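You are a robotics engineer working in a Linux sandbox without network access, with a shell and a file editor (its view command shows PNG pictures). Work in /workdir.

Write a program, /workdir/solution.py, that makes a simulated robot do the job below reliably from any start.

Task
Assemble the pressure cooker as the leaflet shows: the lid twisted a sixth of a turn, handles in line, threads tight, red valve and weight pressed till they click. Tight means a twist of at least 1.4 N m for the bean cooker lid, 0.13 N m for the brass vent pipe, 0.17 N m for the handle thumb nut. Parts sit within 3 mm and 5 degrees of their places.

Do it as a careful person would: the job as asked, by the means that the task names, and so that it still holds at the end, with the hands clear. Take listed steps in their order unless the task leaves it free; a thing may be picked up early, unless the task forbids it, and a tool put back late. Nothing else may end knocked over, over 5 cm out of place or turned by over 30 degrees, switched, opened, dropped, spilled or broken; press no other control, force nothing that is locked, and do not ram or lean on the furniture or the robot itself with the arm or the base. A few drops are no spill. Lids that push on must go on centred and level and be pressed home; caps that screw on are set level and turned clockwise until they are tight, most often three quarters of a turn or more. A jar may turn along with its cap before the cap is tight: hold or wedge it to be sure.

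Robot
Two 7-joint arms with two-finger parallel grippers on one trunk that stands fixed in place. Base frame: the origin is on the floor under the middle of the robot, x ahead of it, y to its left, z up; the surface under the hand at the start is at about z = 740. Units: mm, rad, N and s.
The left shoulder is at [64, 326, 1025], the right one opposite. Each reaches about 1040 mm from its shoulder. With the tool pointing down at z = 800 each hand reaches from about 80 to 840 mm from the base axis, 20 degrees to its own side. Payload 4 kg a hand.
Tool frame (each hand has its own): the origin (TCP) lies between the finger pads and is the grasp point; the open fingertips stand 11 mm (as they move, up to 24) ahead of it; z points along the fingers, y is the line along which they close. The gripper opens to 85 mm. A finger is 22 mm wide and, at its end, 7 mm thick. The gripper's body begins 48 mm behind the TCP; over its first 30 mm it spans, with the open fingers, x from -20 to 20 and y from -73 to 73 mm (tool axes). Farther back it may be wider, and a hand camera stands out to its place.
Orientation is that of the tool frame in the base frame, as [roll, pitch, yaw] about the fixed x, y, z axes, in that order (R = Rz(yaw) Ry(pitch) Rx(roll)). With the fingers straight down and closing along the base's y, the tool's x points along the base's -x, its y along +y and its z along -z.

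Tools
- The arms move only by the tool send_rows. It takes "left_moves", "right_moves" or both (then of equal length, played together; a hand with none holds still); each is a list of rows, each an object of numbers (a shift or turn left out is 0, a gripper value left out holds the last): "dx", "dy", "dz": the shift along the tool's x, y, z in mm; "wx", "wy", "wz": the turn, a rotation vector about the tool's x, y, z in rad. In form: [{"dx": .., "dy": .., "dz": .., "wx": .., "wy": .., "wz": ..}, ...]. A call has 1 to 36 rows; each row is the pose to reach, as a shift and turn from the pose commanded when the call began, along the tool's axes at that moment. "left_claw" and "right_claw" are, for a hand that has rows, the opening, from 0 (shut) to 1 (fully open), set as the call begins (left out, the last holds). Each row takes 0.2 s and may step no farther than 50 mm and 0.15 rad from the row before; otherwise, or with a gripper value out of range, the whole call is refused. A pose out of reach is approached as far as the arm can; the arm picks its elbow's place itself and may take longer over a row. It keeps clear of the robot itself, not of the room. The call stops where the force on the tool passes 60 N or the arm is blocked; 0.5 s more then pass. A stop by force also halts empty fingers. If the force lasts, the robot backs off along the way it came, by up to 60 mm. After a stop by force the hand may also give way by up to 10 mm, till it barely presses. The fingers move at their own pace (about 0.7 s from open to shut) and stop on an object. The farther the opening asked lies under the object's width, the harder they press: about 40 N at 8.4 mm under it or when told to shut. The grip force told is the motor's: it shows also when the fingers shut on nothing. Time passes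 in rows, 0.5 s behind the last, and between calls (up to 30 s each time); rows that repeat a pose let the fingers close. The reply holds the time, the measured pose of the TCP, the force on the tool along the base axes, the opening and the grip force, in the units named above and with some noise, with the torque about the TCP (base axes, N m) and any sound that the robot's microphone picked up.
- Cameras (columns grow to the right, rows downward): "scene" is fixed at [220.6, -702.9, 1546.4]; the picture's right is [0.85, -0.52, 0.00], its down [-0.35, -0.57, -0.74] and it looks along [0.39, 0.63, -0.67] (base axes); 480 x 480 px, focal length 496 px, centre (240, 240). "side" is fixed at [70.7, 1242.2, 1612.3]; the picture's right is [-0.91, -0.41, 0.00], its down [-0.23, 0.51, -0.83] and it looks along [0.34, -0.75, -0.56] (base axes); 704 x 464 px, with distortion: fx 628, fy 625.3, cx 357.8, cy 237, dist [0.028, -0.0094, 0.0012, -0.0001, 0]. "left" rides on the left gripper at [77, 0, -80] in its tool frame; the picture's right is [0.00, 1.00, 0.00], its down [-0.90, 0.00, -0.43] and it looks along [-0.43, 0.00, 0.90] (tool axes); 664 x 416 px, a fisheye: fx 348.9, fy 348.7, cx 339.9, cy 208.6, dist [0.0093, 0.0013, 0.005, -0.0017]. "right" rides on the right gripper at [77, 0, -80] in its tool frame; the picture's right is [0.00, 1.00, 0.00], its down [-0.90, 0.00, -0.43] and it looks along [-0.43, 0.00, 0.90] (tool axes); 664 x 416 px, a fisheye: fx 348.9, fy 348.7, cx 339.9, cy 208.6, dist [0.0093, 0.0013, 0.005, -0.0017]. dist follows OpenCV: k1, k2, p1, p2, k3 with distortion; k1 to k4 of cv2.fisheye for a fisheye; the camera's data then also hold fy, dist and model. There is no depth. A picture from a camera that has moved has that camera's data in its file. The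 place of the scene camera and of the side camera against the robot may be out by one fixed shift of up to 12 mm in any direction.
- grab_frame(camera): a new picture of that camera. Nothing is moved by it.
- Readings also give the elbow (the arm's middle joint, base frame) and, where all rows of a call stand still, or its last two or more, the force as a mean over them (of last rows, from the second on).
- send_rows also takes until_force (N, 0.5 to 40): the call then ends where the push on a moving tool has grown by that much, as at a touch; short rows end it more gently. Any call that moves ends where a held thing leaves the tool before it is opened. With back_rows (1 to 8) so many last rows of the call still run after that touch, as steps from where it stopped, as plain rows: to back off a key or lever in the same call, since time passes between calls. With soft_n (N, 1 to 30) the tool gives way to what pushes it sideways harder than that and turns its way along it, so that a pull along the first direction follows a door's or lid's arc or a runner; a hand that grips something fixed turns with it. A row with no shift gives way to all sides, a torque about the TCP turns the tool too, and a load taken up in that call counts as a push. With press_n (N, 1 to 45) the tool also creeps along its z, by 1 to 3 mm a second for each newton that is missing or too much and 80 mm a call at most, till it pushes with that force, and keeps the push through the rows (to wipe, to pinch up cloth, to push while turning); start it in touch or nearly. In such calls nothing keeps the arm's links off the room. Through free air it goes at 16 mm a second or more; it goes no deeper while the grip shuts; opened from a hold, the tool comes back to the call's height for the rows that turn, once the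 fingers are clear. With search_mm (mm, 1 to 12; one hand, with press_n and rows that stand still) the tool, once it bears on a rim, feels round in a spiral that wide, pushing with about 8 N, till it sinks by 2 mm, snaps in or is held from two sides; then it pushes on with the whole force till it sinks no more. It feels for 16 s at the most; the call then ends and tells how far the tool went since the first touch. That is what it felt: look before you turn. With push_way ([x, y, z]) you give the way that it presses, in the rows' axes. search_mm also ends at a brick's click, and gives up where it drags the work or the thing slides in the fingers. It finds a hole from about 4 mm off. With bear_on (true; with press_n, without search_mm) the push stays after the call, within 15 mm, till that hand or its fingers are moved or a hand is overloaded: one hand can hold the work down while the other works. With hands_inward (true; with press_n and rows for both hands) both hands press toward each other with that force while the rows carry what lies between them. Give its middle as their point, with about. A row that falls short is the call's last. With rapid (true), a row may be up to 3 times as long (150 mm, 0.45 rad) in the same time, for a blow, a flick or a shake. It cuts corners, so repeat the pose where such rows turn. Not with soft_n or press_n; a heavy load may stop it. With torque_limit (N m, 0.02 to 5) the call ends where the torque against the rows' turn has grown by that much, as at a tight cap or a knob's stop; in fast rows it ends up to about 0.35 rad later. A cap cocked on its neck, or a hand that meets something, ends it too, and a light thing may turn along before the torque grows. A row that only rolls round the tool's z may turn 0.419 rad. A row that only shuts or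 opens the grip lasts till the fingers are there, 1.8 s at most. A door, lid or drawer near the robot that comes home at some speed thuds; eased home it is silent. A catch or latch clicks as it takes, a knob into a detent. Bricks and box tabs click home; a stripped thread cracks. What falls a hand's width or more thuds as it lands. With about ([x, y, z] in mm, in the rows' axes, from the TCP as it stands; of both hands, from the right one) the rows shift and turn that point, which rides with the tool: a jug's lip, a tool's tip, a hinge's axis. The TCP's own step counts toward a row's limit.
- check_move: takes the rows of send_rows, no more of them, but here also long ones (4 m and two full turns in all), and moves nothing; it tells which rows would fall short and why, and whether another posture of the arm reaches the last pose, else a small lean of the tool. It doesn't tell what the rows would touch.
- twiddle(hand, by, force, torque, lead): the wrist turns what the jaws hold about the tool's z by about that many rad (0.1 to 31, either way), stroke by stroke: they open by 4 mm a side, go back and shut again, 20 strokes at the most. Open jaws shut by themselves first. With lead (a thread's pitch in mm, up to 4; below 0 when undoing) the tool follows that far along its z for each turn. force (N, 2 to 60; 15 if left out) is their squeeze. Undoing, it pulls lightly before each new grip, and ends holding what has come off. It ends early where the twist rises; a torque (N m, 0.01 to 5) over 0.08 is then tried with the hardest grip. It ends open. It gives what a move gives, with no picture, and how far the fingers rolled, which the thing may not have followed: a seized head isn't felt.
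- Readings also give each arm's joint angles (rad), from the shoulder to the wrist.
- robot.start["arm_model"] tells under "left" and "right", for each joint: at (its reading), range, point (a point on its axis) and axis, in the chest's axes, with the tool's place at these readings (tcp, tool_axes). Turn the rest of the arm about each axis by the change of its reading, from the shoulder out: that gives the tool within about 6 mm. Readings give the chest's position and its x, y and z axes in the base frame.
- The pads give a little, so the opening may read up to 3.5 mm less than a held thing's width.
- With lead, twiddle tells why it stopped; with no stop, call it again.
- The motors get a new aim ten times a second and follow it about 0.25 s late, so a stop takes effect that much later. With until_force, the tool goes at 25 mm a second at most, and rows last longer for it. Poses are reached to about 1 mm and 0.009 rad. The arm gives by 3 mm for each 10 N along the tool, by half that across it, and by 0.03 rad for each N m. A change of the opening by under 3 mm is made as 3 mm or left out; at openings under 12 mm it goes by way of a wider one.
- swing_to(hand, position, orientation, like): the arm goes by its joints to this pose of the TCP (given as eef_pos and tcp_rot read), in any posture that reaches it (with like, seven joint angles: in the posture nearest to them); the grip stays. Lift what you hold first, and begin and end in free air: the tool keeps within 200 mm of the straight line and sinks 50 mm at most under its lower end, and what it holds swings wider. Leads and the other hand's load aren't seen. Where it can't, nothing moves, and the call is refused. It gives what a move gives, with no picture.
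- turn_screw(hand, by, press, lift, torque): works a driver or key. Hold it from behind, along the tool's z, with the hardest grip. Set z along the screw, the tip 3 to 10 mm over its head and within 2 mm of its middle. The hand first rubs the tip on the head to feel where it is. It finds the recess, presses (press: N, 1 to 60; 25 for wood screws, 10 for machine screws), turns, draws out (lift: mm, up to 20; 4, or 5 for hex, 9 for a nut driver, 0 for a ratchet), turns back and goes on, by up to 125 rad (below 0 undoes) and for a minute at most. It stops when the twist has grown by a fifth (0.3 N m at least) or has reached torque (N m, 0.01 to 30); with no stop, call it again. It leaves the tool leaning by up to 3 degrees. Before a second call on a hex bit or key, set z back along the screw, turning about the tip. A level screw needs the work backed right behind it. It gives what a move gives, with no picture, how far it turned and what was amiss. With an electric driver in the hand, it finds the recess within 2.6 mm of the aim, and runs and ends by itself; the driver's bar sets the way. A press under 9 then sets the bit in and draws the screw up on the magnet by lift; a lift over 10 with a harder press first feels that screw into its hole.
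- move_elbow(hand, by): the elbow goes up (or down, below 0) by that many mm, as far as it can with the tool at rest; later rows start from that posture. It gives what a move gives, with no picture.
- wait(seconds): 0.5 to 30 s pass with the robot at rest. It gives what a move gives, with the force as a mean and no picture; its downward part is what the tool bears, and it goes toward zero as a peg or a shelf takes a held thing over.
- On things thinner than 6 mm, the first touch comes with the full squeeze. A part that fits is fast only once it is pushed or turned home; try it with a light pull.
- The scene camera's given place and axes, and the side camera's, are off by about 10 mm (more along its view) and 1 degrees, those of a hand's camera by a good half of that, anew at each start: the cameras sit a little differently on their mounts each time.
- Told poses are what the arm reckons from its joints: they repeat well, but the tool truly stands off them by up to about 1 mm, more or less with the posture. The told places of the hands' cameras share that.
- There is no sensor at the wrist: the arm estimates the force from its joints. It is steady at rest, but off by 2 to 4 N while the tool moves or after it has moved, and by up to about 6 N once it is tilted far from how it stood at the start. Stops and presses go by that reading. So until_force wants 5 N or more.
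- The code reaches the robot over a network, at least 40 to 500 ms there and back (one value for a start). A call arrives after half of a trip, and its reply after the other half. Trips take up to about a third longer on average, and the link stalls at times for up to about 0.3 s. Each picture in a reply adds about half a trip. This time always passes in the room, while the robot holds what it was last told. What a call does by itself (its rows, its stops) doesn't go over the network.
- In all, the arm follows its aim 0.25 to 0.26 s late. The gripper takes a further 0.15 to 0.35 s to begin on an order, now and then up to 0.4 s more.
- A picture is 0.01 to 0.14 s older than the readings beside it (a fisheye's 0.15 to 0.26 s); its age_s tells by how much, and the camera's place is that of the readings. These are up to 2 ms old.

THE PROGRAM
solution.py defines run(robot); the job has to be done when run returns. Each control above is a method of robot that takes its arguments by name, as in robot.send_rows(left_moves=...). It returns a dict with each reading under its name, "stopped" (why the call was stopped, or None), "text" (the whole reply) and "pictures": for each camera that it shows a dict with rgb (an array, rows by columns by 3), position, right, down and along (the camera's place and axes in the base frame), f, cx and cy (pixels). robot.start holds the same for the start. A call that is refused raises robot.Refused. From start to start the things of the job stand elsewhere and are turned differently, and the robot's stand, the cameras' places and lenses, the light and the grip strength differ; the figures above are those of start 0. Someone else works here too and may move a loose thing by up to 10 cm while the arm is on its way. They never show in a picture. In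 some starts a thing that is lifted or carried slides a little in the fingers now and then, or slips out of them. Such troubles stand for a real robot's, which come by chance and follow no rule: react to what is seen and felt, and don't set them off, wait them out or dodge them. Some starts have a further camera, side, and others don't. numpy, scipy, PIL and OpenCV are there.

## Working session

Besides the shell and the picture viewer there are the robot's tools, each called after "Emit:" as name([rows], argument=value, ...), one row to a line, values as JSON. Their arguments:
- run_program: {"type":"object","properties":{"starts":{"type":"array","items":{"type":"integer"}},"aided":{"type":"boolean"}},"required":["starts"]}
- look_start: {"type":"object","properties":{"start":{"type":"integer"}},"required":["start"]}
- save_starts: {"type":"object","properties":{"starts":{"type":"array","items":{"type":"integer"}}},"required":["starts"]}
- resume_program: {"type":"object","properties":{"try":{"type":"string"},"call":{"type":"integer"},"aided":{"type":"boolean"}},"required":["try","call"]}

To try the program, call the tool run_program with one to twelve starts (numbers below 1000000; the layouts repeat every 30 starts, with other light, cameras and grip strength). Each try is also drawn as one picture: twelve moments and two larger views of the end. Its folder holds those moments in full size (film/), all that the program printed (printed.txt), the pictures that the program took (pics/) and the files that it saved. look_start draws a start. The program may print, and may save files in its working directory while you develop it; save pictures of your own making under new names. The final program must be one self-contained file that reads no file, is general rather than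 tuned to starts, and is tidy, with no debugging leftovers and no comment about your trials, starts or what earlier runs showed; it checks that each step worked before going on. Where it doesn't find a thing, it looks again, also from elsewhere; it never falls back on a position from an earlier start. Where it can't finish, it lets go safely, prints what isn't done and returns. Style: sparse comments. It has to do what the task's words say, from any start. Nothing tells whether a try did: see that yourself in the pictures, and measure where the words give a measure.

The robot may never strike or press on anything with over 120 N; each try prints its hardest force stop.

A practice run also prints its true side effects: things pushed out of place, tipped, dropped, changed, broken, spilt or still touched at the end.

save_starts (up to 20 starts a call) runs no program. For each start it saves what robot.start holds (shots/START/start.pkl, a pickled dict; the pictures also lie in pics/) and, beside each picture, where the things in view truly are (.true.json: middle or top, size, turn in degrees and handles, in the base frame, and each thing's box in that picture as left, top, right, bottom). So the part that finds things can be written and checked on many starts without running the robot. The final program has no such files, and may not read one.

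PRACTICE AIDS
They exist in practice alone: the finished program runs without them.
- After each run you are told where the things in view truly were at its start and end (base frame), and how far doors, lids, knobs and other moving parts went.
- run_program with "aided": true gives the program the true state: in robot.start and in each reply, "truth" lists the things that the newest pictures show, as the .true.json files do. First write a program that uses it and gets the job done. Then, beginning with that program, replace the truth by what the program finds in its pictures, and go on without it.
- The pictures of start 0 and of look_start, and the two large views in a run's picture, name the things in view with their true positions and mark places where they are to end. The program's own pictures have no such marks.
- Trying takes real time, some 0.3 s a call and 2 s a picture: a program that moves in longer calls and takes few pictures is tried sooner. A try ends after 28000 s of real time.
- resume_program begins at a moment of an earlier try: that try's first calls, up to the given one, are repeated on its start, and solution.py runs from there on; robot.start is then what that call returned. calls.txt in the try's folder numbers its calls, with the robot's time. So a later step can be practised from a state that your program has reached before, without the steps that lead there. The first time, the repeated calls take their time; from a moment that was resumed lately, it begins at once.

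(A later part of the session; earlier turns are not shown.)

```bash
cd /workdir/dev && wc -l p*.py dbg.py mk.sh && cat mk.sh && cat p1_geom.py p2_shape.py p3_view.py
```

```text
  106 p1_geom.py
  105 p2_shape.py
  220 p3_view.py
  117 p4_models.py
  192 p5_arm.py
  164 p6_scene.py
  128 p7_look.py
  264 p8_handle.py
  311 p9_job.py
   44 dbg.py
    1 mk.sh
 1652 total
cd /workdir; cat dev/p[1-9]_*.py dev/dbg.py dev/$1.py > solution.py; python3 -m py_compile solution.py
import collections
import functools
import itertools
import math
import re

import cv2
import numpy as np
from scipy import ndimage
from scipy.linalg import block_diag
from scipy.spatial import cKDTree
from scipy.spatial.transform import Rotation

UP = np.array([0.0, 0.0, 1.0])
DEG = math.pi / 180


def unit(v):
    v = np.asarray(v, float)
    return v / (np.linalg.norm(v, axis=-1, keepdims=True) + 1e-12)


def norm(v):
    return float(np.linalg.norm(v))


def wrap(a):
    return (a + math.pi) % (2 * math.pi) - math.pi


def way(yaw):
    return np.array([math.cos(yaw), math.sin(yaw), 0.0])


def heading(v):
    return math.atan2(v[1], v[0])


def at(p, z):
    return np.array([p[0], p[1], z], float)


def around(p, reach):
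    return np.array([p[:2] - reach, p[:2] + reach])


def nearest(points, others):
    return cKDTree(others).query(points)[0].min() if len(others) else math.inf


def turn(vector):
    return Rotation.from_rotvec(np.asarray(vector, float)).as_matrix()


def turn_of(R):
    return Rotation.from_matrix(R).as_rotvec()


def turn_onto(a, b):
    axis = np.cross(a, b)
    if norm(axis) < 1e-6:
        axis = np.cross(a, [1.0, 0.1, 0.0]) * 1e-6
    return turn(unit(axis) * math.atan2(norm(axis), np.dot(a, b)))


class Pose:
    def __init__(self, p=(0, 0, 0), R=None):
        self.p = np.array(p, float)
        self.R = np.eye(3) if R is None else np.array(R, float)

    def __call__(self, points):
        return np.asarray(points, float) @ self.R.T + self.p

    def __matmul__(self, other):
        return Pose(self(other.p), self.R @ other.R)

    def __add__(self, shift):
        return Pose(self.p + shift, self.R)

    def __sub__(self, shift):
        return Pose(self.p - shift, self.R)

    @property
    def inv(self):
        return Pose(-self.R.T @ self.p, self.R.T)

    @property
    def yaw(self):
        return heading(self.R[:, 0])

    @property
    def axis(self):
        return self.R[:, 2]

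    @property
    def tilt(self):
        return math.acos(np.clip(self.R[2, 2], -1, 1))

    def turned(self, vector, about=None):
        about = self.p if about is None else about
        R = turn(vector)
        return Pose(about + R @ (self.p - about), R @ self.R)


def level(p, yaw=0.0):
    return Pose(p, turn(UP * yaw))


# ---------------------------------------------------------------- shapes

def rounded(x0, x1, y0, y1, r0, r1):
    """A rectangle's outline with corners of radius r0 at x0 and r1 at x1."""
    corners = (x1 - r1, y1 - r1, r1), (x0 + r0, y1 - r0, r0), (x0 + r0, y0 + r0, r0), (x1 - r1, y0 + r1, r1)
    return [(x + r * math.cos(a), y + r * math.sin(a))
            for k, (x, y, r) in enumerate(corners) for a in (k + np.linspace(0, 1, 7 if r else 1)) * math.pi / 2]


def slab(outline, *heights):
    return [[(x, y, z) for x, y in outline] for z in heights]


class Shape:
    """Convex pieces, for hiding, and samples on their edges and painted faces, for matching."""

    def __init__(self, spacing=1.5):
        self.spacing, self.pieces, self.rows, self.faces = spacing, [], [], collections.defaultdict(list)

    def line(self, a, b, n1, n2, sharp=True):
        count = max(1, round(norm(b - a) / self.spacing))
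        for s in (np.arange(count) + 0.5) / count:
            self.rows.append(np.r_[a + (b - a) * s, unit(b - a), n1, n2, sharp, norm(b - a) / count])

    def loft(self, rings, paint=None, edges=True):
        rings = np.array(rings, float)
        ahead = np.roll(rings, -1, 1)
        sides = unit(np.cross(ahead[:-1] - rings[:-1], rings[1:] - rings[:-1]))
        top = unit(np.cross(rings[0] - rings[0, 0], ahead[0] - rings[0, 0]).sum(0))
        normals = np.r_[sides.reshape(-1, 3), [-top, top]]
        points = np.r_[rings[:-1].reshape(-1, 3), [rings[0, 0], rings[-1, 0]]]
        self.pieces.append((normals, (normals * points).sum(1), rings.reshape(-1, 3)))
        for k, i in np.ndindex(*rings.shape[:2]) if edges else ():
            below, above = sides[k - 1, i] if k else -top, sides[k, i] if k < len(sides) else top
            self.line(rings[k, i], ahead[k, i], below, above, below @ above < 0.85)
            if k < len(sides):
                self.line(rings[k, i], rings[k + 1, i], sides[k, i - 1], above, sides[k, i - 1] @ above < 0.6)
            if paint and k < len(sides):
                self.faces[paint].append(np.r_[(rings[k:k + 2, i] + ahead[k:k + 2, i]).mean(0) / 2, above])
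            if paint and k in (0, len(sides)):
                self.faces[paint].append(np.r_[0.65 * rings[k, i] + 0.35 * rings[k].mean(0), top if k else -top])
        return self

    def outline(self, radius, z, x=0.0, count=None):
        count = count or int(np.clip(2 * math.pi * radius / self.spacing, 20, 120))
        a = (np.arange(count) + 0.5) * 2 * math.pi / count
        return np.c_[np.cos(a), np.sin(a), 0 * a] * radius / math.cos(math.pi / count) + [x, 0, z]

    def round(self, profile, paint=None, x=0.0, count=20, edges=True):
        return self.loft([self.outline(r, z, x, count) for r, z in profile], paint, edges)

    def box(self, xs, ys, zs, paint=None, edges=True):
        return self.loft(slab(rounded(*sorted(xs), *sorted(ys), 0, 0), *zs), paint, edges)

    def circle(self, radius, z, x=0.0, facing=UP):
        ring = self.outline(radius, z, x)
        for a, b in zip(ring, np.roll(ring, -1, 0)):
            self.line(a, b, facing, facing)
        return self

    def band(self, radius, z, paint):
        self.faces[paint] += [np.r_[point, UP] for point in self.outline(radius, z)]
        return self

    def plus(self, other, place):
        both, rows = Shape(self.spacing), np.array(other.rows)
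        rows[:, :12] = np.hstack([place(rows[:, :3])] + [rows[:, k:k + 3] @ place.R.T for k in (3, 6, 9)])
        both.pieces = self.pieces + [(n @ place.R.T, d + n @ place.R.T @ place.p, place(c)) for n, d, c in other.pieces]
        both.rows, both.faces = np.r_[self.rows, rows], self.faces
        return both

    def hides(self, eye, points, grow=-0.2):
        hidden = np.zeros(len(points), bool)
        for normals, offsets, _ in self.pieces:
            inside = offsets + grow - points @ normals.T
            closing = (eye - points) @ normals.T
            t = inside / np.where(np.abs(closing) < 1e-9, 1e-9, closing)
            hidden |= np.where(closing < 0, t, 0).max(1, initial=0) < np.where(closing >= 0, t, 1).min(1, initial=1)
        return hidden

    def edges(self, eye):
        """The edges seen from a point: places, directions, lengths, and the way outward where they are outline."""
        rows = self.rows = np.asarray(self.rows)
        sight = unit(eye - rows[:, :3])
        a, b = (sight * rows[:, 6:9]).sum(1), (sight * rows[:, 9:12]).sum(1)
        outward = unit(rows[:, 6:9] * np.abs(b)[:, None] + rows[:, 9:12] * np.abs(a)[:, None]) * (a * b < 0)[:, None]
        keep = (a * b < 0) | ((rows[:, 12] > 0) & (np.minimum(a, b) > 0.12))
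        keep[keep] = ~self.hides(eye, rows[keep, :3])
        return rows[keep, :3], rows[keep, 3:6], rows[keep, 13], outward[keep]

    def cloud(self):
        """Points all over the surface."""
        parts = [np.asarray(rows)[:, :3] for rows in (self.rows, *self.faces.values())]
        for normals, offsets, corners in self.pieces:
            step = np.clip(np.ptp(corners, axis=0).max() / 12, 2.2, 4.5)
            lattice = np.array(list(itertools.product(*map(np.arange, corners.min(0) + 1, corners.max(0), [step] * 3))))
            depth = offsets - lattice @ normals.T
            i, k = np.nonzero((depth < 1.01 * step) & (depth.min(1) > 0)[:, None])
            skin = lattice[i] + normals[k] * depth[i, k, None]
            parts += [corners, skin[(skin @ normals.T - offsets).max(1) < 0.1]]
        points = np.concatenate(parts)
        return points[np.unique(np.round(points / self.spacing), axis=0, return_index=True)[1]]


# ---------------------------------------------------------------- the fingers and the camera

# A paint's warmth (red over green) and yellowness, as logarithms against the table's, and their spreads.
PAINTS = {"table": (0.0, 0.0, 0.06, 0.05), "steel": (0.17, -0.07, 0.06, 0.06), "black": (0.18, -0.09, 0.07, 0.07),
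          "cream": (0.19, -0.01, 0.05, 0.05), "wood": (0.43, -0.02, 0.06, 0.06), "orange": (0.68, -0.07, 0.08, 0.07),
          "red": (1.25, -1.07, 0.23, 0.23), "brass": (0.32, 0.72, 0.13, 0.25)}


def tip_reach(gap):
    """How far the fingertips stand ahead of the TCP."""
    return -32.7 + math.sqrt(57.15 ** 2 - (gap / 2 - 5.6) ** 2)


@functools.lru_cache(64)
def finger_shape(gap, edges=False):
    shape, tip = Shape(1.0), tip_reach(gap)
    pad = rounded(tip - 37.7, tip, -11, 11, 0, 4.95)
    for s in (-1, 1):
        def ys(a, b):
            return sorted(s * (0.503 * gap - 0.2 + y) for y in (a, b))
        shape.loft([[(x, y, z) for z, x in pad] for y in ys(0.24, 6.96)], edges=edges)
        shape.box((-8, 8), ys(6.96, 16), (tip - 45, tip - 7), edges=False)
        shape.box((-20, 20), ys(0, 48), (tip - 90, tip - 40.7), edges=False)
    shape.rows = [row for row in shape.rows if row[2] > tip - 33.7]
    return shape


def edge_field(rgb, blur):
    """Edge strength and doubled edge direction at each pixel."""
    soft = cv2.GaussianBlur(rgb, (0, 0), blur)
    gy, gx = np.gradient(soft, axis=(0, 1))
    field = np.dstack([(gy * gy - gx * gx).sum(2), -2 * (gx * gy).sum(2)])
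    floor = ((9 + 0.075 * soft.mean(2)) / (0.8 + blur)) ** 2
    return (field / (floor + np.linalg.norm(field, axis=2))[..., None]).astype(np.float32)


class View:
    """A hand camera's picture; the camera's pose has x to the right, y down and z ahead."""

    def __init__(self, picture, tool, mount, gap, load=None):
        self.rgb = cv2.GaussianBlur(picture["rgb"].astype(np.float32), (0, 0), 0.6)
        self.focus = np.array([picture["f"], picture.get("fy", picture["f"])])
        self.centre = np.array([picture["cx"], picture["cy"]])
        self.dist = np.r_[np.asarray(picture["dist"])[3::-1], 1.0]
        self.tool, self.camera, self.gap = tool, tool @ mount, gap
        self.held = [(SHAPES[load.name], tool @ load.pose)] if load else []

    @property
    def eye(self):
        return self.camera.p

    def project(self, points):
        q = (np.asarray(points, float) - self.eye) @ self.camera.R
        r = np.hypot(q[..., 0], q[..., 1]) + 1e-9
        angle = np.arctan2(r, q[..., 2])
        bent = angle * np.polyval(self.dist, np.minimum(angle, 1.4) ** 2)
        return q[..., :2] * (bent / r)[..., None] * self.focus + self.centre

    def ray(self, pixels):
        q = (np.asarray(pixels, float) - self.centre) / self.focus
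        angle = bent = np.hypot(q[..., 0], q[..., 1]) + 1e-9
        for _ in range(4):
            angle = bent / np.polyval(self.dist, angle ** 2)
        return np.concatenate([q * (np.sin(angle) / bent)[..., None], np.cos(angle)[..., None]], -1) @ self.camera.R.T

    def within(self, pixels, margin=4):
        return ((pixels > margin) & (pixels < np.array(self.rgb.shape[1::-1]) - 1 - margin)).all(-1)

    def shows(self, points, grow=0.8):
        points, back = np.atleast_2d(points), self.tool.inv
        return self.within(self.project(points)) & ~finger_shape(self.gap).hides(back(self.eye), back(points), grow)

    def sample(self, pixels, image=None):
        places = np.asarray(pixels, np.float32)
        return cv2.remap(self.rgb if image is None else image, places[..., 0], places[..., 1], cv2.INTER_LINEAR,
                         borderMode=cv2.BORDER_REPLICATE)

    def free(self):
        """A picture that is 1 where the camera sees past the fingers."""
        height, width = self.rgb.shape[:2]
        pixels = np.dstack(np.meshgrid(np.linspace(0, width, width // 4), np.linspace(0, height, height // 4)))
        free = self.shows(self.eye + 300 * self.ray(pixels.reshape(-1, 2)), 3.0).reshape(pixels.shape[:2])
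        return cv2.resize(free.astype(np.float32), (width, height))

    def field(self):
        return edge_field(self.rgb, 1.3)

    def table(self):
        """The table's colour, which is the bluest wide surface."""
        colours = self.rgb[::4, ::4].reshape(-1, 3)
        colours = colours[(colours.max(1) < 250) & (colours.min(1) > 45)]
        if len(colours) < 100:
            return np.array([146.0, 170.0, 178.0])
        blue = (colours[:, 2] - colours[:, 0]) / (colours.sum(1) + 30)
        return np.median(colours[np.abs(blue - np.quantile(blue, 0.88, method="lower")) < 0.02], 0)

    def paint(self, name, pixels):
        """How much the colour at each pixel is like a paint."""
        red, green, blue = np.moveaxis(np.log((self.sample(pixels) + 8) / (self.table + 8)), -1, 0)
        a, b, a_spread, b_spread = PAINTS[name]
        off = ((red - green - a) / a_spread) ** 2 + ((2 * green - red - blue - b) / b_spread) ** 2
        like = 1 / (1 + off ** 2 / 16)
        dark = np.clip(0.5 - 3 * (red + 0.35), 0, 1)
        return like * (dark if name == "black" else 1 - 0.5 * dark if name in ("steel", "cream") else 1)

    def steps(self, points, along, span):
        """The strongest colour steps across edges: their distances in pixels, strengths, and pixels per mm."""
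        across = unit(np.cross(points - self.eye, along))
        pixels = self.project(points)
        tangent = unit(self.project(points + along * 0.1) - pixels)
        normal = np.c_[-tangent[:, 1], tangent[:, 0]]
        scale = ((self.project(points + across * 0.1) - pixels) * normal).sum(1) * 10
        s = np.arange(-span - 1.5, span + 1.51, 0.5)
        line = pixels[:, None] + normal[:, None] * s[:, None]
        colours = sum(self.sample(line + tangent[:, None] * t) for t in (-0.9, 0, 0.9)) / 3
        g = np.linalg.norm(colours[:, 3:] - colours[:, :-3], axis=2)
        g /= 12 + 0.05 * (colours[:, 3:] + colours[:, :-3]).mean(2)
        a, b, c = g[:, :-2], g[:, 1:-1], g[:, 2:]
        peak = np.where((b > a) & (b >= c), b * b / (1 + b * b), 0)
        place = (s[2:-3] + 0.25) + 0.25 * np.clip((a - c) / np.minimum(a - 2 * b + c, -1e-9), -1, 1)
        best = np.argsort(-peak, 1)[:, :4]
        return np.take_along_axis(place, best, 1), np.take_along_axis(peak, best, 1), across * scale[:, None]


# ---------------------------------------------------------------- matching shapes to pictures

FLAT = (8, 8, 0.7, 1e-4, 1e-4, 0.1)
FREE = (8, 8, 2, 0.15, 0.15, 0.15)


def seen_edges(shape, pose, view, others=()):
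    """A shape's edges in a view, with their weights. With no shape, the outline of the fingers."""
    points, along, length, outward = (shape or finger_shape(view.gap, True)).edges(pose.inv(view.eye))
    points, along = pose(points), along @ pose.R.T
    sight = points - view.eye
    weight = length * np.linalg.norm(np.cross(along, sight), axis=1) / (sight ** 2).sum(1) * view.focus[0] / 3
    weight = np.minimum(weight, 2) * np.where(outward.any(1), 1, 0.7 if shape else 0)
    keep = (view.shows(points) if shape else view.within(view.project(points))) & (weight > 0)
    for other, place in (o for o in (*others, *view.held) if o[0] is not shape):
        keep[keep] = ~other.hides(place.inv(view.eye), place.inv(points[keep]), -0.4)
    return points[keep], along[keep], weight[keep], outward[keep] @ pose.R.T


def pull(places, strengths, moved, width):
    """Each sample's soft choice among its steps: the distance left in pixels, and how well it is met."""
    left = places - moved[:, None]
    w = strengths * np.exp(-0.5 * (left / width) ** 2)
    sharp = w * w + 1e-12
    return (sharp * left).sum(1) / sharp.sum(1), w.max(1)


def fit(shape, pose, views, slack=FLAT, spans=(6, 3, 2), others=(), frame=None, lean=1e-7):
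    """Moves a shape onto the edges in the views. Gives its pose and the share of its edges that are met.

    slack says how far it may shift and turn along the frame's axes, and lean how far the camera of the views
    may turn about the TCP. Others may hide it.
    """
    frame = block_diag(*[np.eye(3) if frame is None else frame] * 2, np.eye(3))
    stiff = frame @ np.diag(np.r_[slack, [lean] * 3] ** -2.0) @ frame.T
    gone, score = np.zeros(9), 0.0
    for span in spans:
        found = []
        for view in views:
            points, along, weight, _ = seen_edges(shape, pose, view, others)
            if len(points) > 3:
                places, strengths, across = view.steps(points, along, span)
                J = np.c_[across, np.cross(points - pose.p, across), np.cross(across, points - view.tool.p) @ view.tool.R]
                found.append((places, strengths, J, weight))
        if sum(len(f[0]) for f in found) < 20:
            return pose, 0.0
        places, strengths, J, weight = map(np.concatenate, zip(*found))
        step = np.zeros(9)
        for width in np.geomspace(span * 0.6, max(0.6, span * 0.2), 7):
            left, met = pull(places, strengths, J @ step, width)
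            Jw = J.T * (met * weight)
            step += np.linalg.solve(Jw @ J + stiff, Jw @ left - stiff @ (gone + step))
        pose, gone = (pose + step[:3]).turned(step[3:6]), gone + step
        for view in views:
            view.camera = view.camera.turned(view.tool.R @ step[6:], view.tool.p)
        score = np.average(pull(places, strengths, J @ step, 0.8)[1], weights=weight)
    return pose, float(score)


def grid(*ranges):
    return np.array(list(itertools.product(*(np.arange(-int(r / s), int(r / s) + 1) * s for r, s in ranges))), float)


def scan(shape, pose, views, shifts, most=60):
    """Tries a shape at many small shifts. Gives the most evidence from edges and the pose that has it."""
    total = np.zeros(len(shifts))
    for view in views:
        points, along, weight, _ = seen_edges(shape, pose, view)
        if len(points) > 8:
            pick = np.searchsorted(np.cumsum(weight), (np.arange(most) + 0.5) / most * weight.sum())
            points, pixels = points[pick], view.project(points[pick])
            x, y = unit(view.project(points + along[pick] * 0.1) - pixels).T
            rates = view.project(points + np.eye(3)[:, None]) - pixels
            field = view.sample(pixels + np.tensordot(shifts, rates, 1), view.field)
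            total += (field[..., 0] * (x * x - y * y) + field[..., 1] * 2 * x * y - 0.15).mean(1) * weight.sum()
    return total.max(), pose + shifts[np.argmax(total)]


def painted(shape, pose, views):
    """How much more of its paints there is on a shape than just around it."""
    gains = []
    for view, (paint, faces) in itertools.product(views, shape.faces.items()):
        eye, faces = pose.inv(view.eye), np.asarray(faces)
        inside = faces[(unit(eye - faces[:, :3]) * faces[:, 3:]).sum(1) > 0.4, :3]
        inside = pose(inside[~shape.hides(eye, inside)])
        rim, _, _, outward = seen_edges(shape, pose, view)
        around = (rim + 3 * outward)[outward.any(1)]
        inside, around = inside[view.shows(inside)], around[~shape.hides(eye, pose.inv(around), 1.5)]
        inside, around = (view.paint(paint, view.project(p)[None])[0] if len(p) else [0] for p in (inside, around))
        gains.extend(inside - np.mean(around))
    return max(0.0, np.mean(gains or [0]))
```

```bash
cd /workdir/dev && cat p4_models.py p5_arm.py
```

```text
# ---------------------------------------------------------------- the things (origin in the middle of the foot)

TABLE = 740.0
POT_TOP, POT_LEDGE = 123.0, 117.0
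BOSS_TOP, PLATE_TOP, STUD_X, PIN_X, SOCKET_X = 41.5, 35.8, 75.0, 135.0, -55.0
PEG = np.array([-55.0, 0.0, 18.0])

SHAPES = {
    "pot": Shape(4.0).circle(102.2, POT_TOP).circle(86.9, 116.1).band(94, POT_LEDGE, "steel")
    .loft(slab(rounded(112.3, 245.3, -14.3, 14.3, 4, 9), 85, 99)).round([(86, 0), (86, 105)], edges=False),
    "lid": Shape(2.0).circle(106.8, 15.3).band(92, 20, "steel")
    .round([(105, 0), (105, 15), (80, 22.5), (50, 28.3), (10, 31.5)], count=24, edges=False)
    .round([(15.2, 33), (14.15, BOSS_TOP)], "steel", count=32).round([(3.6, BOSS_TOP), (3.6, 53)])
    .round([(10.3, 26), (10.3, 39.1)], "steel", SOCKET_X, 32).circle(5.67, 39.1, SOCKET_X)
    .box((52, 164.8), (-10.45, 10.45), (PLATE_TOP - 3, PLATE_TOP), "steel")
    .round([(2.55, PLATE_TOP), (2.55, 65.7)], x=STUD_X).round([(2.2, PLATE_TOP), (2.2, 46)], x=PIN_X),
    "ring": Shape(4.0).circle(98, 9.5).circle(87.9, 9.5).band(93, 9.5, "cream"),
    "board": Shape(3.0).box((-140, 140), (-35, 35), (0, 10), "wood").round([(8, 10), (8, 20)], x=-110)
    .circle(5, 20, -110).round([(3.3, 10), (3.3, 26)], x=PEG[0], edges=False),
    "handle": Shape(2.0).loft(slab(rounded(-16.7, 170, -14.9, 14.9, 7, 10), 0, 17.6), "black")
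    .circle(3.3, 17.6).circle(3.3, 17.6, PIN_X - STUD_X),
    "weight": Shape().round([(13.4, 0), (13.4, 13.8)], "steel", count=36).circle(4.6, 0, facing=-UP)
    .round([(15.8, 13.8), (15.8, 27.5), (12.1, 31.9)], "black", count=36),
    "valve": Shape().round([(3, 0), (4.5, 2), (4.5, 7.4)], "red")
    .round([(8.75, 7.4), (8.75, 17.7), (7.3, 20.2)], "red", count=28),
    "pipe": Shape().round([(9.5, 0), (9.5, 14)], "brass", count=6).circle(4, 0, facing=-UP)
    .round([(3.75, 14), (3.75, 33.5), (2, 36)], "brass", count=14),
    "washer": Shape().round([(11.2, 0), (11.2, 2.7)], "orange", count=32).circle(4.4, 2.7).circle(4.4, 0, facing=-UP),
    "nut": Shape().round([(12.2, 0), (12.2, 11.8)], "steel", count=32).circle(3, 11.8).circle(3, 0, facing=-UP),
}

# How a thing looks from above: a stadium of a radius and a straight half length, at a point of the thing,
# painted so far inward; the tilts in which it may lie, and the score from which on it counts as seen.
Kind = collections.namedtuple("Kind", "paint middle radius half wall tilts least")
ANY_TILT = (0, 22, 45, 68, 90, 112, 135, 158, 180)
KINDS = {
    "pot": Kind("steel", (0, 0, 122), 102, 0, 15, (), 0.25),
    "lid": Kind("steel", (0, 0, 15), 107, 0, 40, (), 0.15),
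    "ring": Kind("cream", (0, 0, 9), 98, 0, 10, (), 0.3),
    "board": Kind("wood", (0, 0, 10), 35, 107, 35, (), 0.3),
    "handle": Kind("black", (76.5, 0, 14), 15, 79, 15, (), 0.3),
    "weight": Kind("black", (0, 0, 16), 15.5, 0, 16, ANY_TILT, 0.25),
    "valve": Kind("red", (0, 0, 10), 9, 0, 9, ANY_TILT, 0.3),
    "pipe": Kind("brass", (0, 0, 11), 10, 0, 10, ANY_TILT, 0.3),
    "washer": Kind("orange", (0, 0, 1.4), 11.2, 0, 7, ANY_TILT[:5], 0.2),
    "nut": Kind("steel", (0, 0, 6), 12.2, 0, 9, ANY_TILT[:5], 0.25),
}
SMALL = [name for name, kind in KINDS.items() if kind.tilts]


def middle(name, pose):
    return pose(KINDS[name].middle)


# ---------------------------------------------------------------- searching

def stencil(kind, yaw, step):
    """Weights for the two edge channels and the paint of a chart."""
    span = np.arange(-int((kind.half + kind.radius + 10) / step), int((kind.half + kind.radius + 10) / step) + 1) * step
    z = (span + 1j * span[:, None]) * np.exp(-1j * yaw)
    off = z - np.clip(z.real, -kind.half, kind.half)
    d = np.abs(off) - kind.radius
    edge = np.exp(-0.5 * (d / 1.8) ** 2) + (kind.wall < kind.radius < 105) * np.exp(-0.5 * ((d + kind.wall) / 1.8) ** 2)
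    edge = -edge / edge.sum() * np.exp(2j * (np.angle(off) + yaw))
    inside, outside = (d < 0) & (d > -kind.wall), (d > 2) & (d < 9)
    return np.dstack([edge.real, edge.imag, 0.5 * (inside / inside.sum() - outside / outside.sum())])


def sightings(kind, views, height, low, high, step=2.0):
    """Lays the views over each other on a level plane. Gives the best places for a kind: response, point, yaw."""
    margin = kind.half + kind.radius + 10
    xs, ys = (np.arange(a - margin, b + margin, step) for a, b in zip(low, high))
    points = np.dstack([*np.meshgrid(xs, ys), np.full((len(ys), len(xs)), height)])
    chart, total = np.zeros(points.shape), np.zeros(points.shape[:2])
    for view in views:
        pixels = view.project(points)
        weight = view.sample(pixels, view.free) * view.within(pixels, 1) * unit(view.eye - points)[..., 2] ** 5
        chart += np.dstack([edge_field(view.sample(pixels), 0.8), view.paint(kind.paint, pixels)]) * weight[..., None]
        total += weight
    chart /= total[..., None] + 0.03
    best, yaws = np.full(total.shape, -1.0), np.zeros(total.shape)
    for yaw in np.arange(0, 180, 5 if kind.half else 180) * DEG:
        weights = stencil(kind, yaw, step)
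        response = sum(cv2.filter2D(chart[..., k], -1, weights[..., k], borderType=cv2.BORDER_CONSTANT) for k in range(3))
        yaws[response > best] = yaw
        best = np.maximum(best, response)
    peaks = (best == ndimage.maximum_filter(best, 13)) & (best > 0.1)
    peaks &= ((points[..., :2] > low) & (points[..., :2] < high)).all(2)
    return list(zip(best[peaks], points[peaks], yaws[peaks]))


def table_area(views, glare=256):
    """The corners of the table's near part. What is brighter than glare counts as table too."""
    points = np.dstack([*np.meshgrid(np.arange(300, 900, 4), np.arange(-800, 800, 4)), np.full((400, 150), TABLE)])
    seen = np.zeros(points.shape[:2], bool)
    for view in views:
        pixels = view.project(points)
        like = (view.paint("table", pixels) > 0.6) | (view.sample(pixels)[..., 1:].min(2) > glare)
        seen |= like & (view.sample(pixels, view.free) > 0.9) & view.within(pixels)
    labels, _ = ndimage.label(ndimage.binary_opening(seen, iterations=3))
    sizes = np.bincount(labels.ravel())
    table = points[(sizes[labels] > 1500) & (labels > 0), :2]
    return np.array([table.min(0) - 4, table.max(0) + 4]) if len(table) else points[[0, -1], [0, -1], :2]


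def attitudes(kind):
    for tilt in np.array(kind.tilts) * DEG:
        count = round(20 * math.sin(tilt))
        for yaw in np.arange(count) * 2 * math.pi / count if count else np.array([0, 20, 40]) * DEG:
            yield turn(UP * yaw) @ turn([0, tilt, 0])


def best_views(views, point, count=3):
    views = [view for view in views if view.shows(point, 4.0)[0]]
    return sorted(views, key=lambda view: norm(view.eye - point) / unit(view.eye - point)[2])[:count]


# ---------------------------------------------------------------- the arms

FACING_DOWN = np.diag([1.0, -1.0, -1.0])
ROW_KEYS = ("dx", "dy", "dz", "wx", "wy", "wz")


class Trouble(Exception):
    """A step did not work out."""


def hand(p, yaw, pitch=0.0):
    """A tool pose: fingers down, the camera toward yaw; with pitch the fingers lean that way, the camera on top."""
    return Pose(p, turn(UP * yaw) @ turn([0, -pitch, 0]) @ FACING_DOWN)


def row(shift=(0, 0, 0), vector=(0, 0, 0)):
    return dict(zip(ROW_KEYS, map(float, np.r_[shift, vector])))


class Arm:
    def __init__(self, link, name):
        self.link, self.name, self.side = link, name, 1 if name == "left" else -1
        start = link.robot.start
        model, chest = start["arm_model"][name], np.array(start["chest position"])
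        self.zero, self.limits = np.array(model["at"]), np.array(model["range"])
        self.points, self.axes = np.array(model["point"]) + chest, unit(model["axis"])
        self.tip = Pose(np.array(model["tcp"]) + chest, Rotation.from_matrix(np.transpose(model["tool_axes"])).as_matrix())
        self.shoulder = at(self.points[0], self.points[1, 2])
        self.home = hand([430, self.side * 460, 1080], self.side * 0.3)
        self.mount, self.load, self.trimmed, self.aim = None, None, False, self.pose

    def read(self, key):
        return np.array(self.link.readings[f"{self.name}_{key}"], float)

    @property
    def pose(self):
        return Pose(self.read("eef_pos"), Rotation.from_euler("xyz", self.read("tcp_rot")).as_matrix())

    @property
    def gap(self):
        return float(np.clip(self.read("finger_gap"), 0, 86))

    @property
    def force(self):
        return self.read("ft_force")

    def bearing(self, p):
        return heading(p[:2] - self.shoulder[:2])

    def span(self, p):
        return norm(p[:2] - self.shoulder[:2])

    def forward(self, joints):
        place, points, axes = Pose(), [], []
        for point, axis, R in zip(self.points, self.axes, turn(self.axes * (joints - self.zero)[:, None])):
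            points.append(place(point))
            axes.append(place.R @ axis)
            place = place @ Pose(point - R @ point, R)
        return place @ self.tip, np.array(points), np.array(axes)

    def posture(self, pose):
        """Joint angles for a pose with the elbow on top, or None where the arm would be near a limit."""
        wrist = pose([0, 0, -309.5])
        reach, bearing = norm(wrist - self.shoulder), self.bearing(wrist)
        if not 270 < reach < 727:
            return None
        upper, fore = 420.8, 314.3
        elbow = math.acos((reach ** 2 - upper ** 2 - fore ** 2) / (2 * upper * fore))
        lean = math.atan2(self.span(wrist), wrist[2] - self.shoulder[2])
        lean -= math.atan2(fore * math.sin(elbow), upper + fore * math.cos(elbow))
        forearm = turn(UP * bearing) @ turn([0, lean + elbow, 0])
        a, b, c = Rotation.from_matrix(forearm.T @ pose.R @ turn(UP * math.pi)).as_euler("ZYZ")
        if not 0.3 < b < 1.98 or abs(a) > 2.2 or abs(c) > 2.7:
            return None
        return np.array([-self.side * bearing, lean, 0, elbow, self.side * a, b, self.side * c])

    def reaches(self, *poses):
        return all(self.posture(pose) is not None for pose in poses)

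    def send(self, rows, opening=None, **more):
        more[self.name + "_moves"] = rows
        if opening is not None:
            more[self.name + "_claw"] = float(np.clip(opening / 85, 0, 1))
        reply = self.link.call("send_rows", **more)
        last = [rows[-1][key] for key in ROW_KEYS]
        self.aim = self.aim @ Pose(last[:3], turn(last[3:]))
        miss = self.aim.inv @ self.pose
        if reply["stopped"] or "press_n" in more or norm(miss.p) > 4 or norm(turn_of(miss.R)) > 0.03:
            self.aim = self.pose
        elif norm(last[:3]) > 2 and rows[-1] == rows[-2:][0] and "until_force" not in more:
            self.aim = self.aim + (self.pose.p - self.aim.p) * (0.9 if norm(last[:3]) > 45 else 0.5)
        return reply

    def split(self, pose):
        """A pose's lean from straight down, and its yaw from the arm's bearing."""
        lean = turn_onto(-UP, pose.axis)
        return turn_of(lean), wrap(heading(lean.T @ pose.R[:, 0]) - self.bearing(pose.p))

    def strain(self, pose):
        lean, yaw = self.split(pose)
        return self.span(pose.p) / 40 + abs(yaw) + 12 * norm(lean)

    def route(self, start, goal, step, pivot=None):
        (lean0, yaw0), (lean1, yaw1) = self.split(start), self.split(goal)
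        yaw0, yaw1 = yaw0 + self.bearing(start.p), yaw1 + self.bearing(goal.p)
        pivot = np.zeros(3) if pivot is None else pivot
        swing = abs(yaw1 - yaw0) + norm(lean1 - lean0)
        count = max(1, math.ceil(max((norm(goal.p - start.p) + swing * norm(pivot)) / step, swing / 0.13)))
        poses = []
        for s in np.arange(1, count + 1) / count:
            R = turn(lean0 + s * (lean1 - lean0)) @ hand(UP, yaw0 + s * (yaw1 - yaw0)).R
            poses.append(Pose(start(pivot) + s * (goal(pivot) - start(pivot)) - R @ pivot, R))
        return poses

    def move(self, *goals, step=40.0, opening=None, settle=2, pivot=None, **more):
        """Moves through the goals in straight lines. Gives the reply of the last call."""
        poses, start = [], self.aim
        for goal in goals:
            poses += self.route(start, goal, step, pivot)
            start = goal
        for k in range(0, len(poses), 18):
            part = [self.aim.inv @ pose for pose in poses[k:k + 18]]
            rows = [row(pose.p, turn_of(pose.R)) for pose in part]
            reply = self.send(rows + rows[-1:] * (2 if poses[k + 18:] else settle), opening, **more)
            if reply["stopped"]:
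                break
            if norm(self.pose.p - poses[k:k + 18][-1].p) > 8:
                raise Trouble(f"the {self.name} arm fell short")
        return reply

    def go(self, *goals, **more):
        """A move through free air."""
        stopped = self.move(*goals, **more)["stopped"]
        if stopped:
            raise Trouble(f"the {self.name} arm was stopped: {stopped}")

    def approach(self, goal):
        """Comes down to a goal in short moves, each of which corrects what the one before has missed."""
        for height in (9, 4.5, 0):
            self.go(goal + UP * height, step=15)

    def rest(self, rows=2, **more):
        return self.send([row()] * rows, **more)

    def jaws(self, opening):
        self.send([row()], opening)
        self.rest()
        return self.gap

    def swing(self, pose):
        self.link.call("swing_to", hand=self.name, position=pose.p.tolist(), like=self.posture(pose).tolist(),
                       orientation=Rotation.from_matrix(pose.R).as_euler("xyz").tolist())
        self.aim = pose

    def look(self):
        picture = self.link.call("grab_frame", camera=self.name)["pictures"][self.name]
        if self.mount is None:
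            axes = Rotation.from_matrix(np.transpose([picture[k] for k in ("right", "down", "along")]))
            self.mount = self.pose.inv @ Pose(picture["position"], axes.as_matrix())
        return View(picture, self.pose, self.mount, self.gap, self.load)

    def calibrate(self):
        """Finds where the camera truly sits from its view of the fingers."""
        views = []
        for opening in (42, 85):
            self.jaws(opening)
            views.append(self.look())
        tool = self.pose
        shifts = grid((14, 1), (14, 1), (24, 2)) @ views[0].camera.R.T
        guess = tool
        for _ in range(2):
            guess = scan(None, guess, views, shifts, 50)[1]
        found, score = fit(None, guess, views, (10, 10, 10, 0.006, 0.006, 0.006), (6, 4, 2.5, 2, 2))
        if score > 0.4:
            self.mount = found.inv @ tool @ self.mount
        return score > 0.4


class Link:
    def __init__(self, robot):
        self.robot, self.readings, self.clicks = robot, dict(robot.start), 0

    def call(self, name, **arguments):
        try:
            reply = getattr(self.robot, name)(**arguments)
        except self.robot.Refused as refusal:
            raise Trouble(f"{name} was refused: {refusal}") from None
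        self.readings.update(reply)
        self.clicks += bool(re.search("heard:.*(snap|click)", reply.get("text", "")))
        return reply
```

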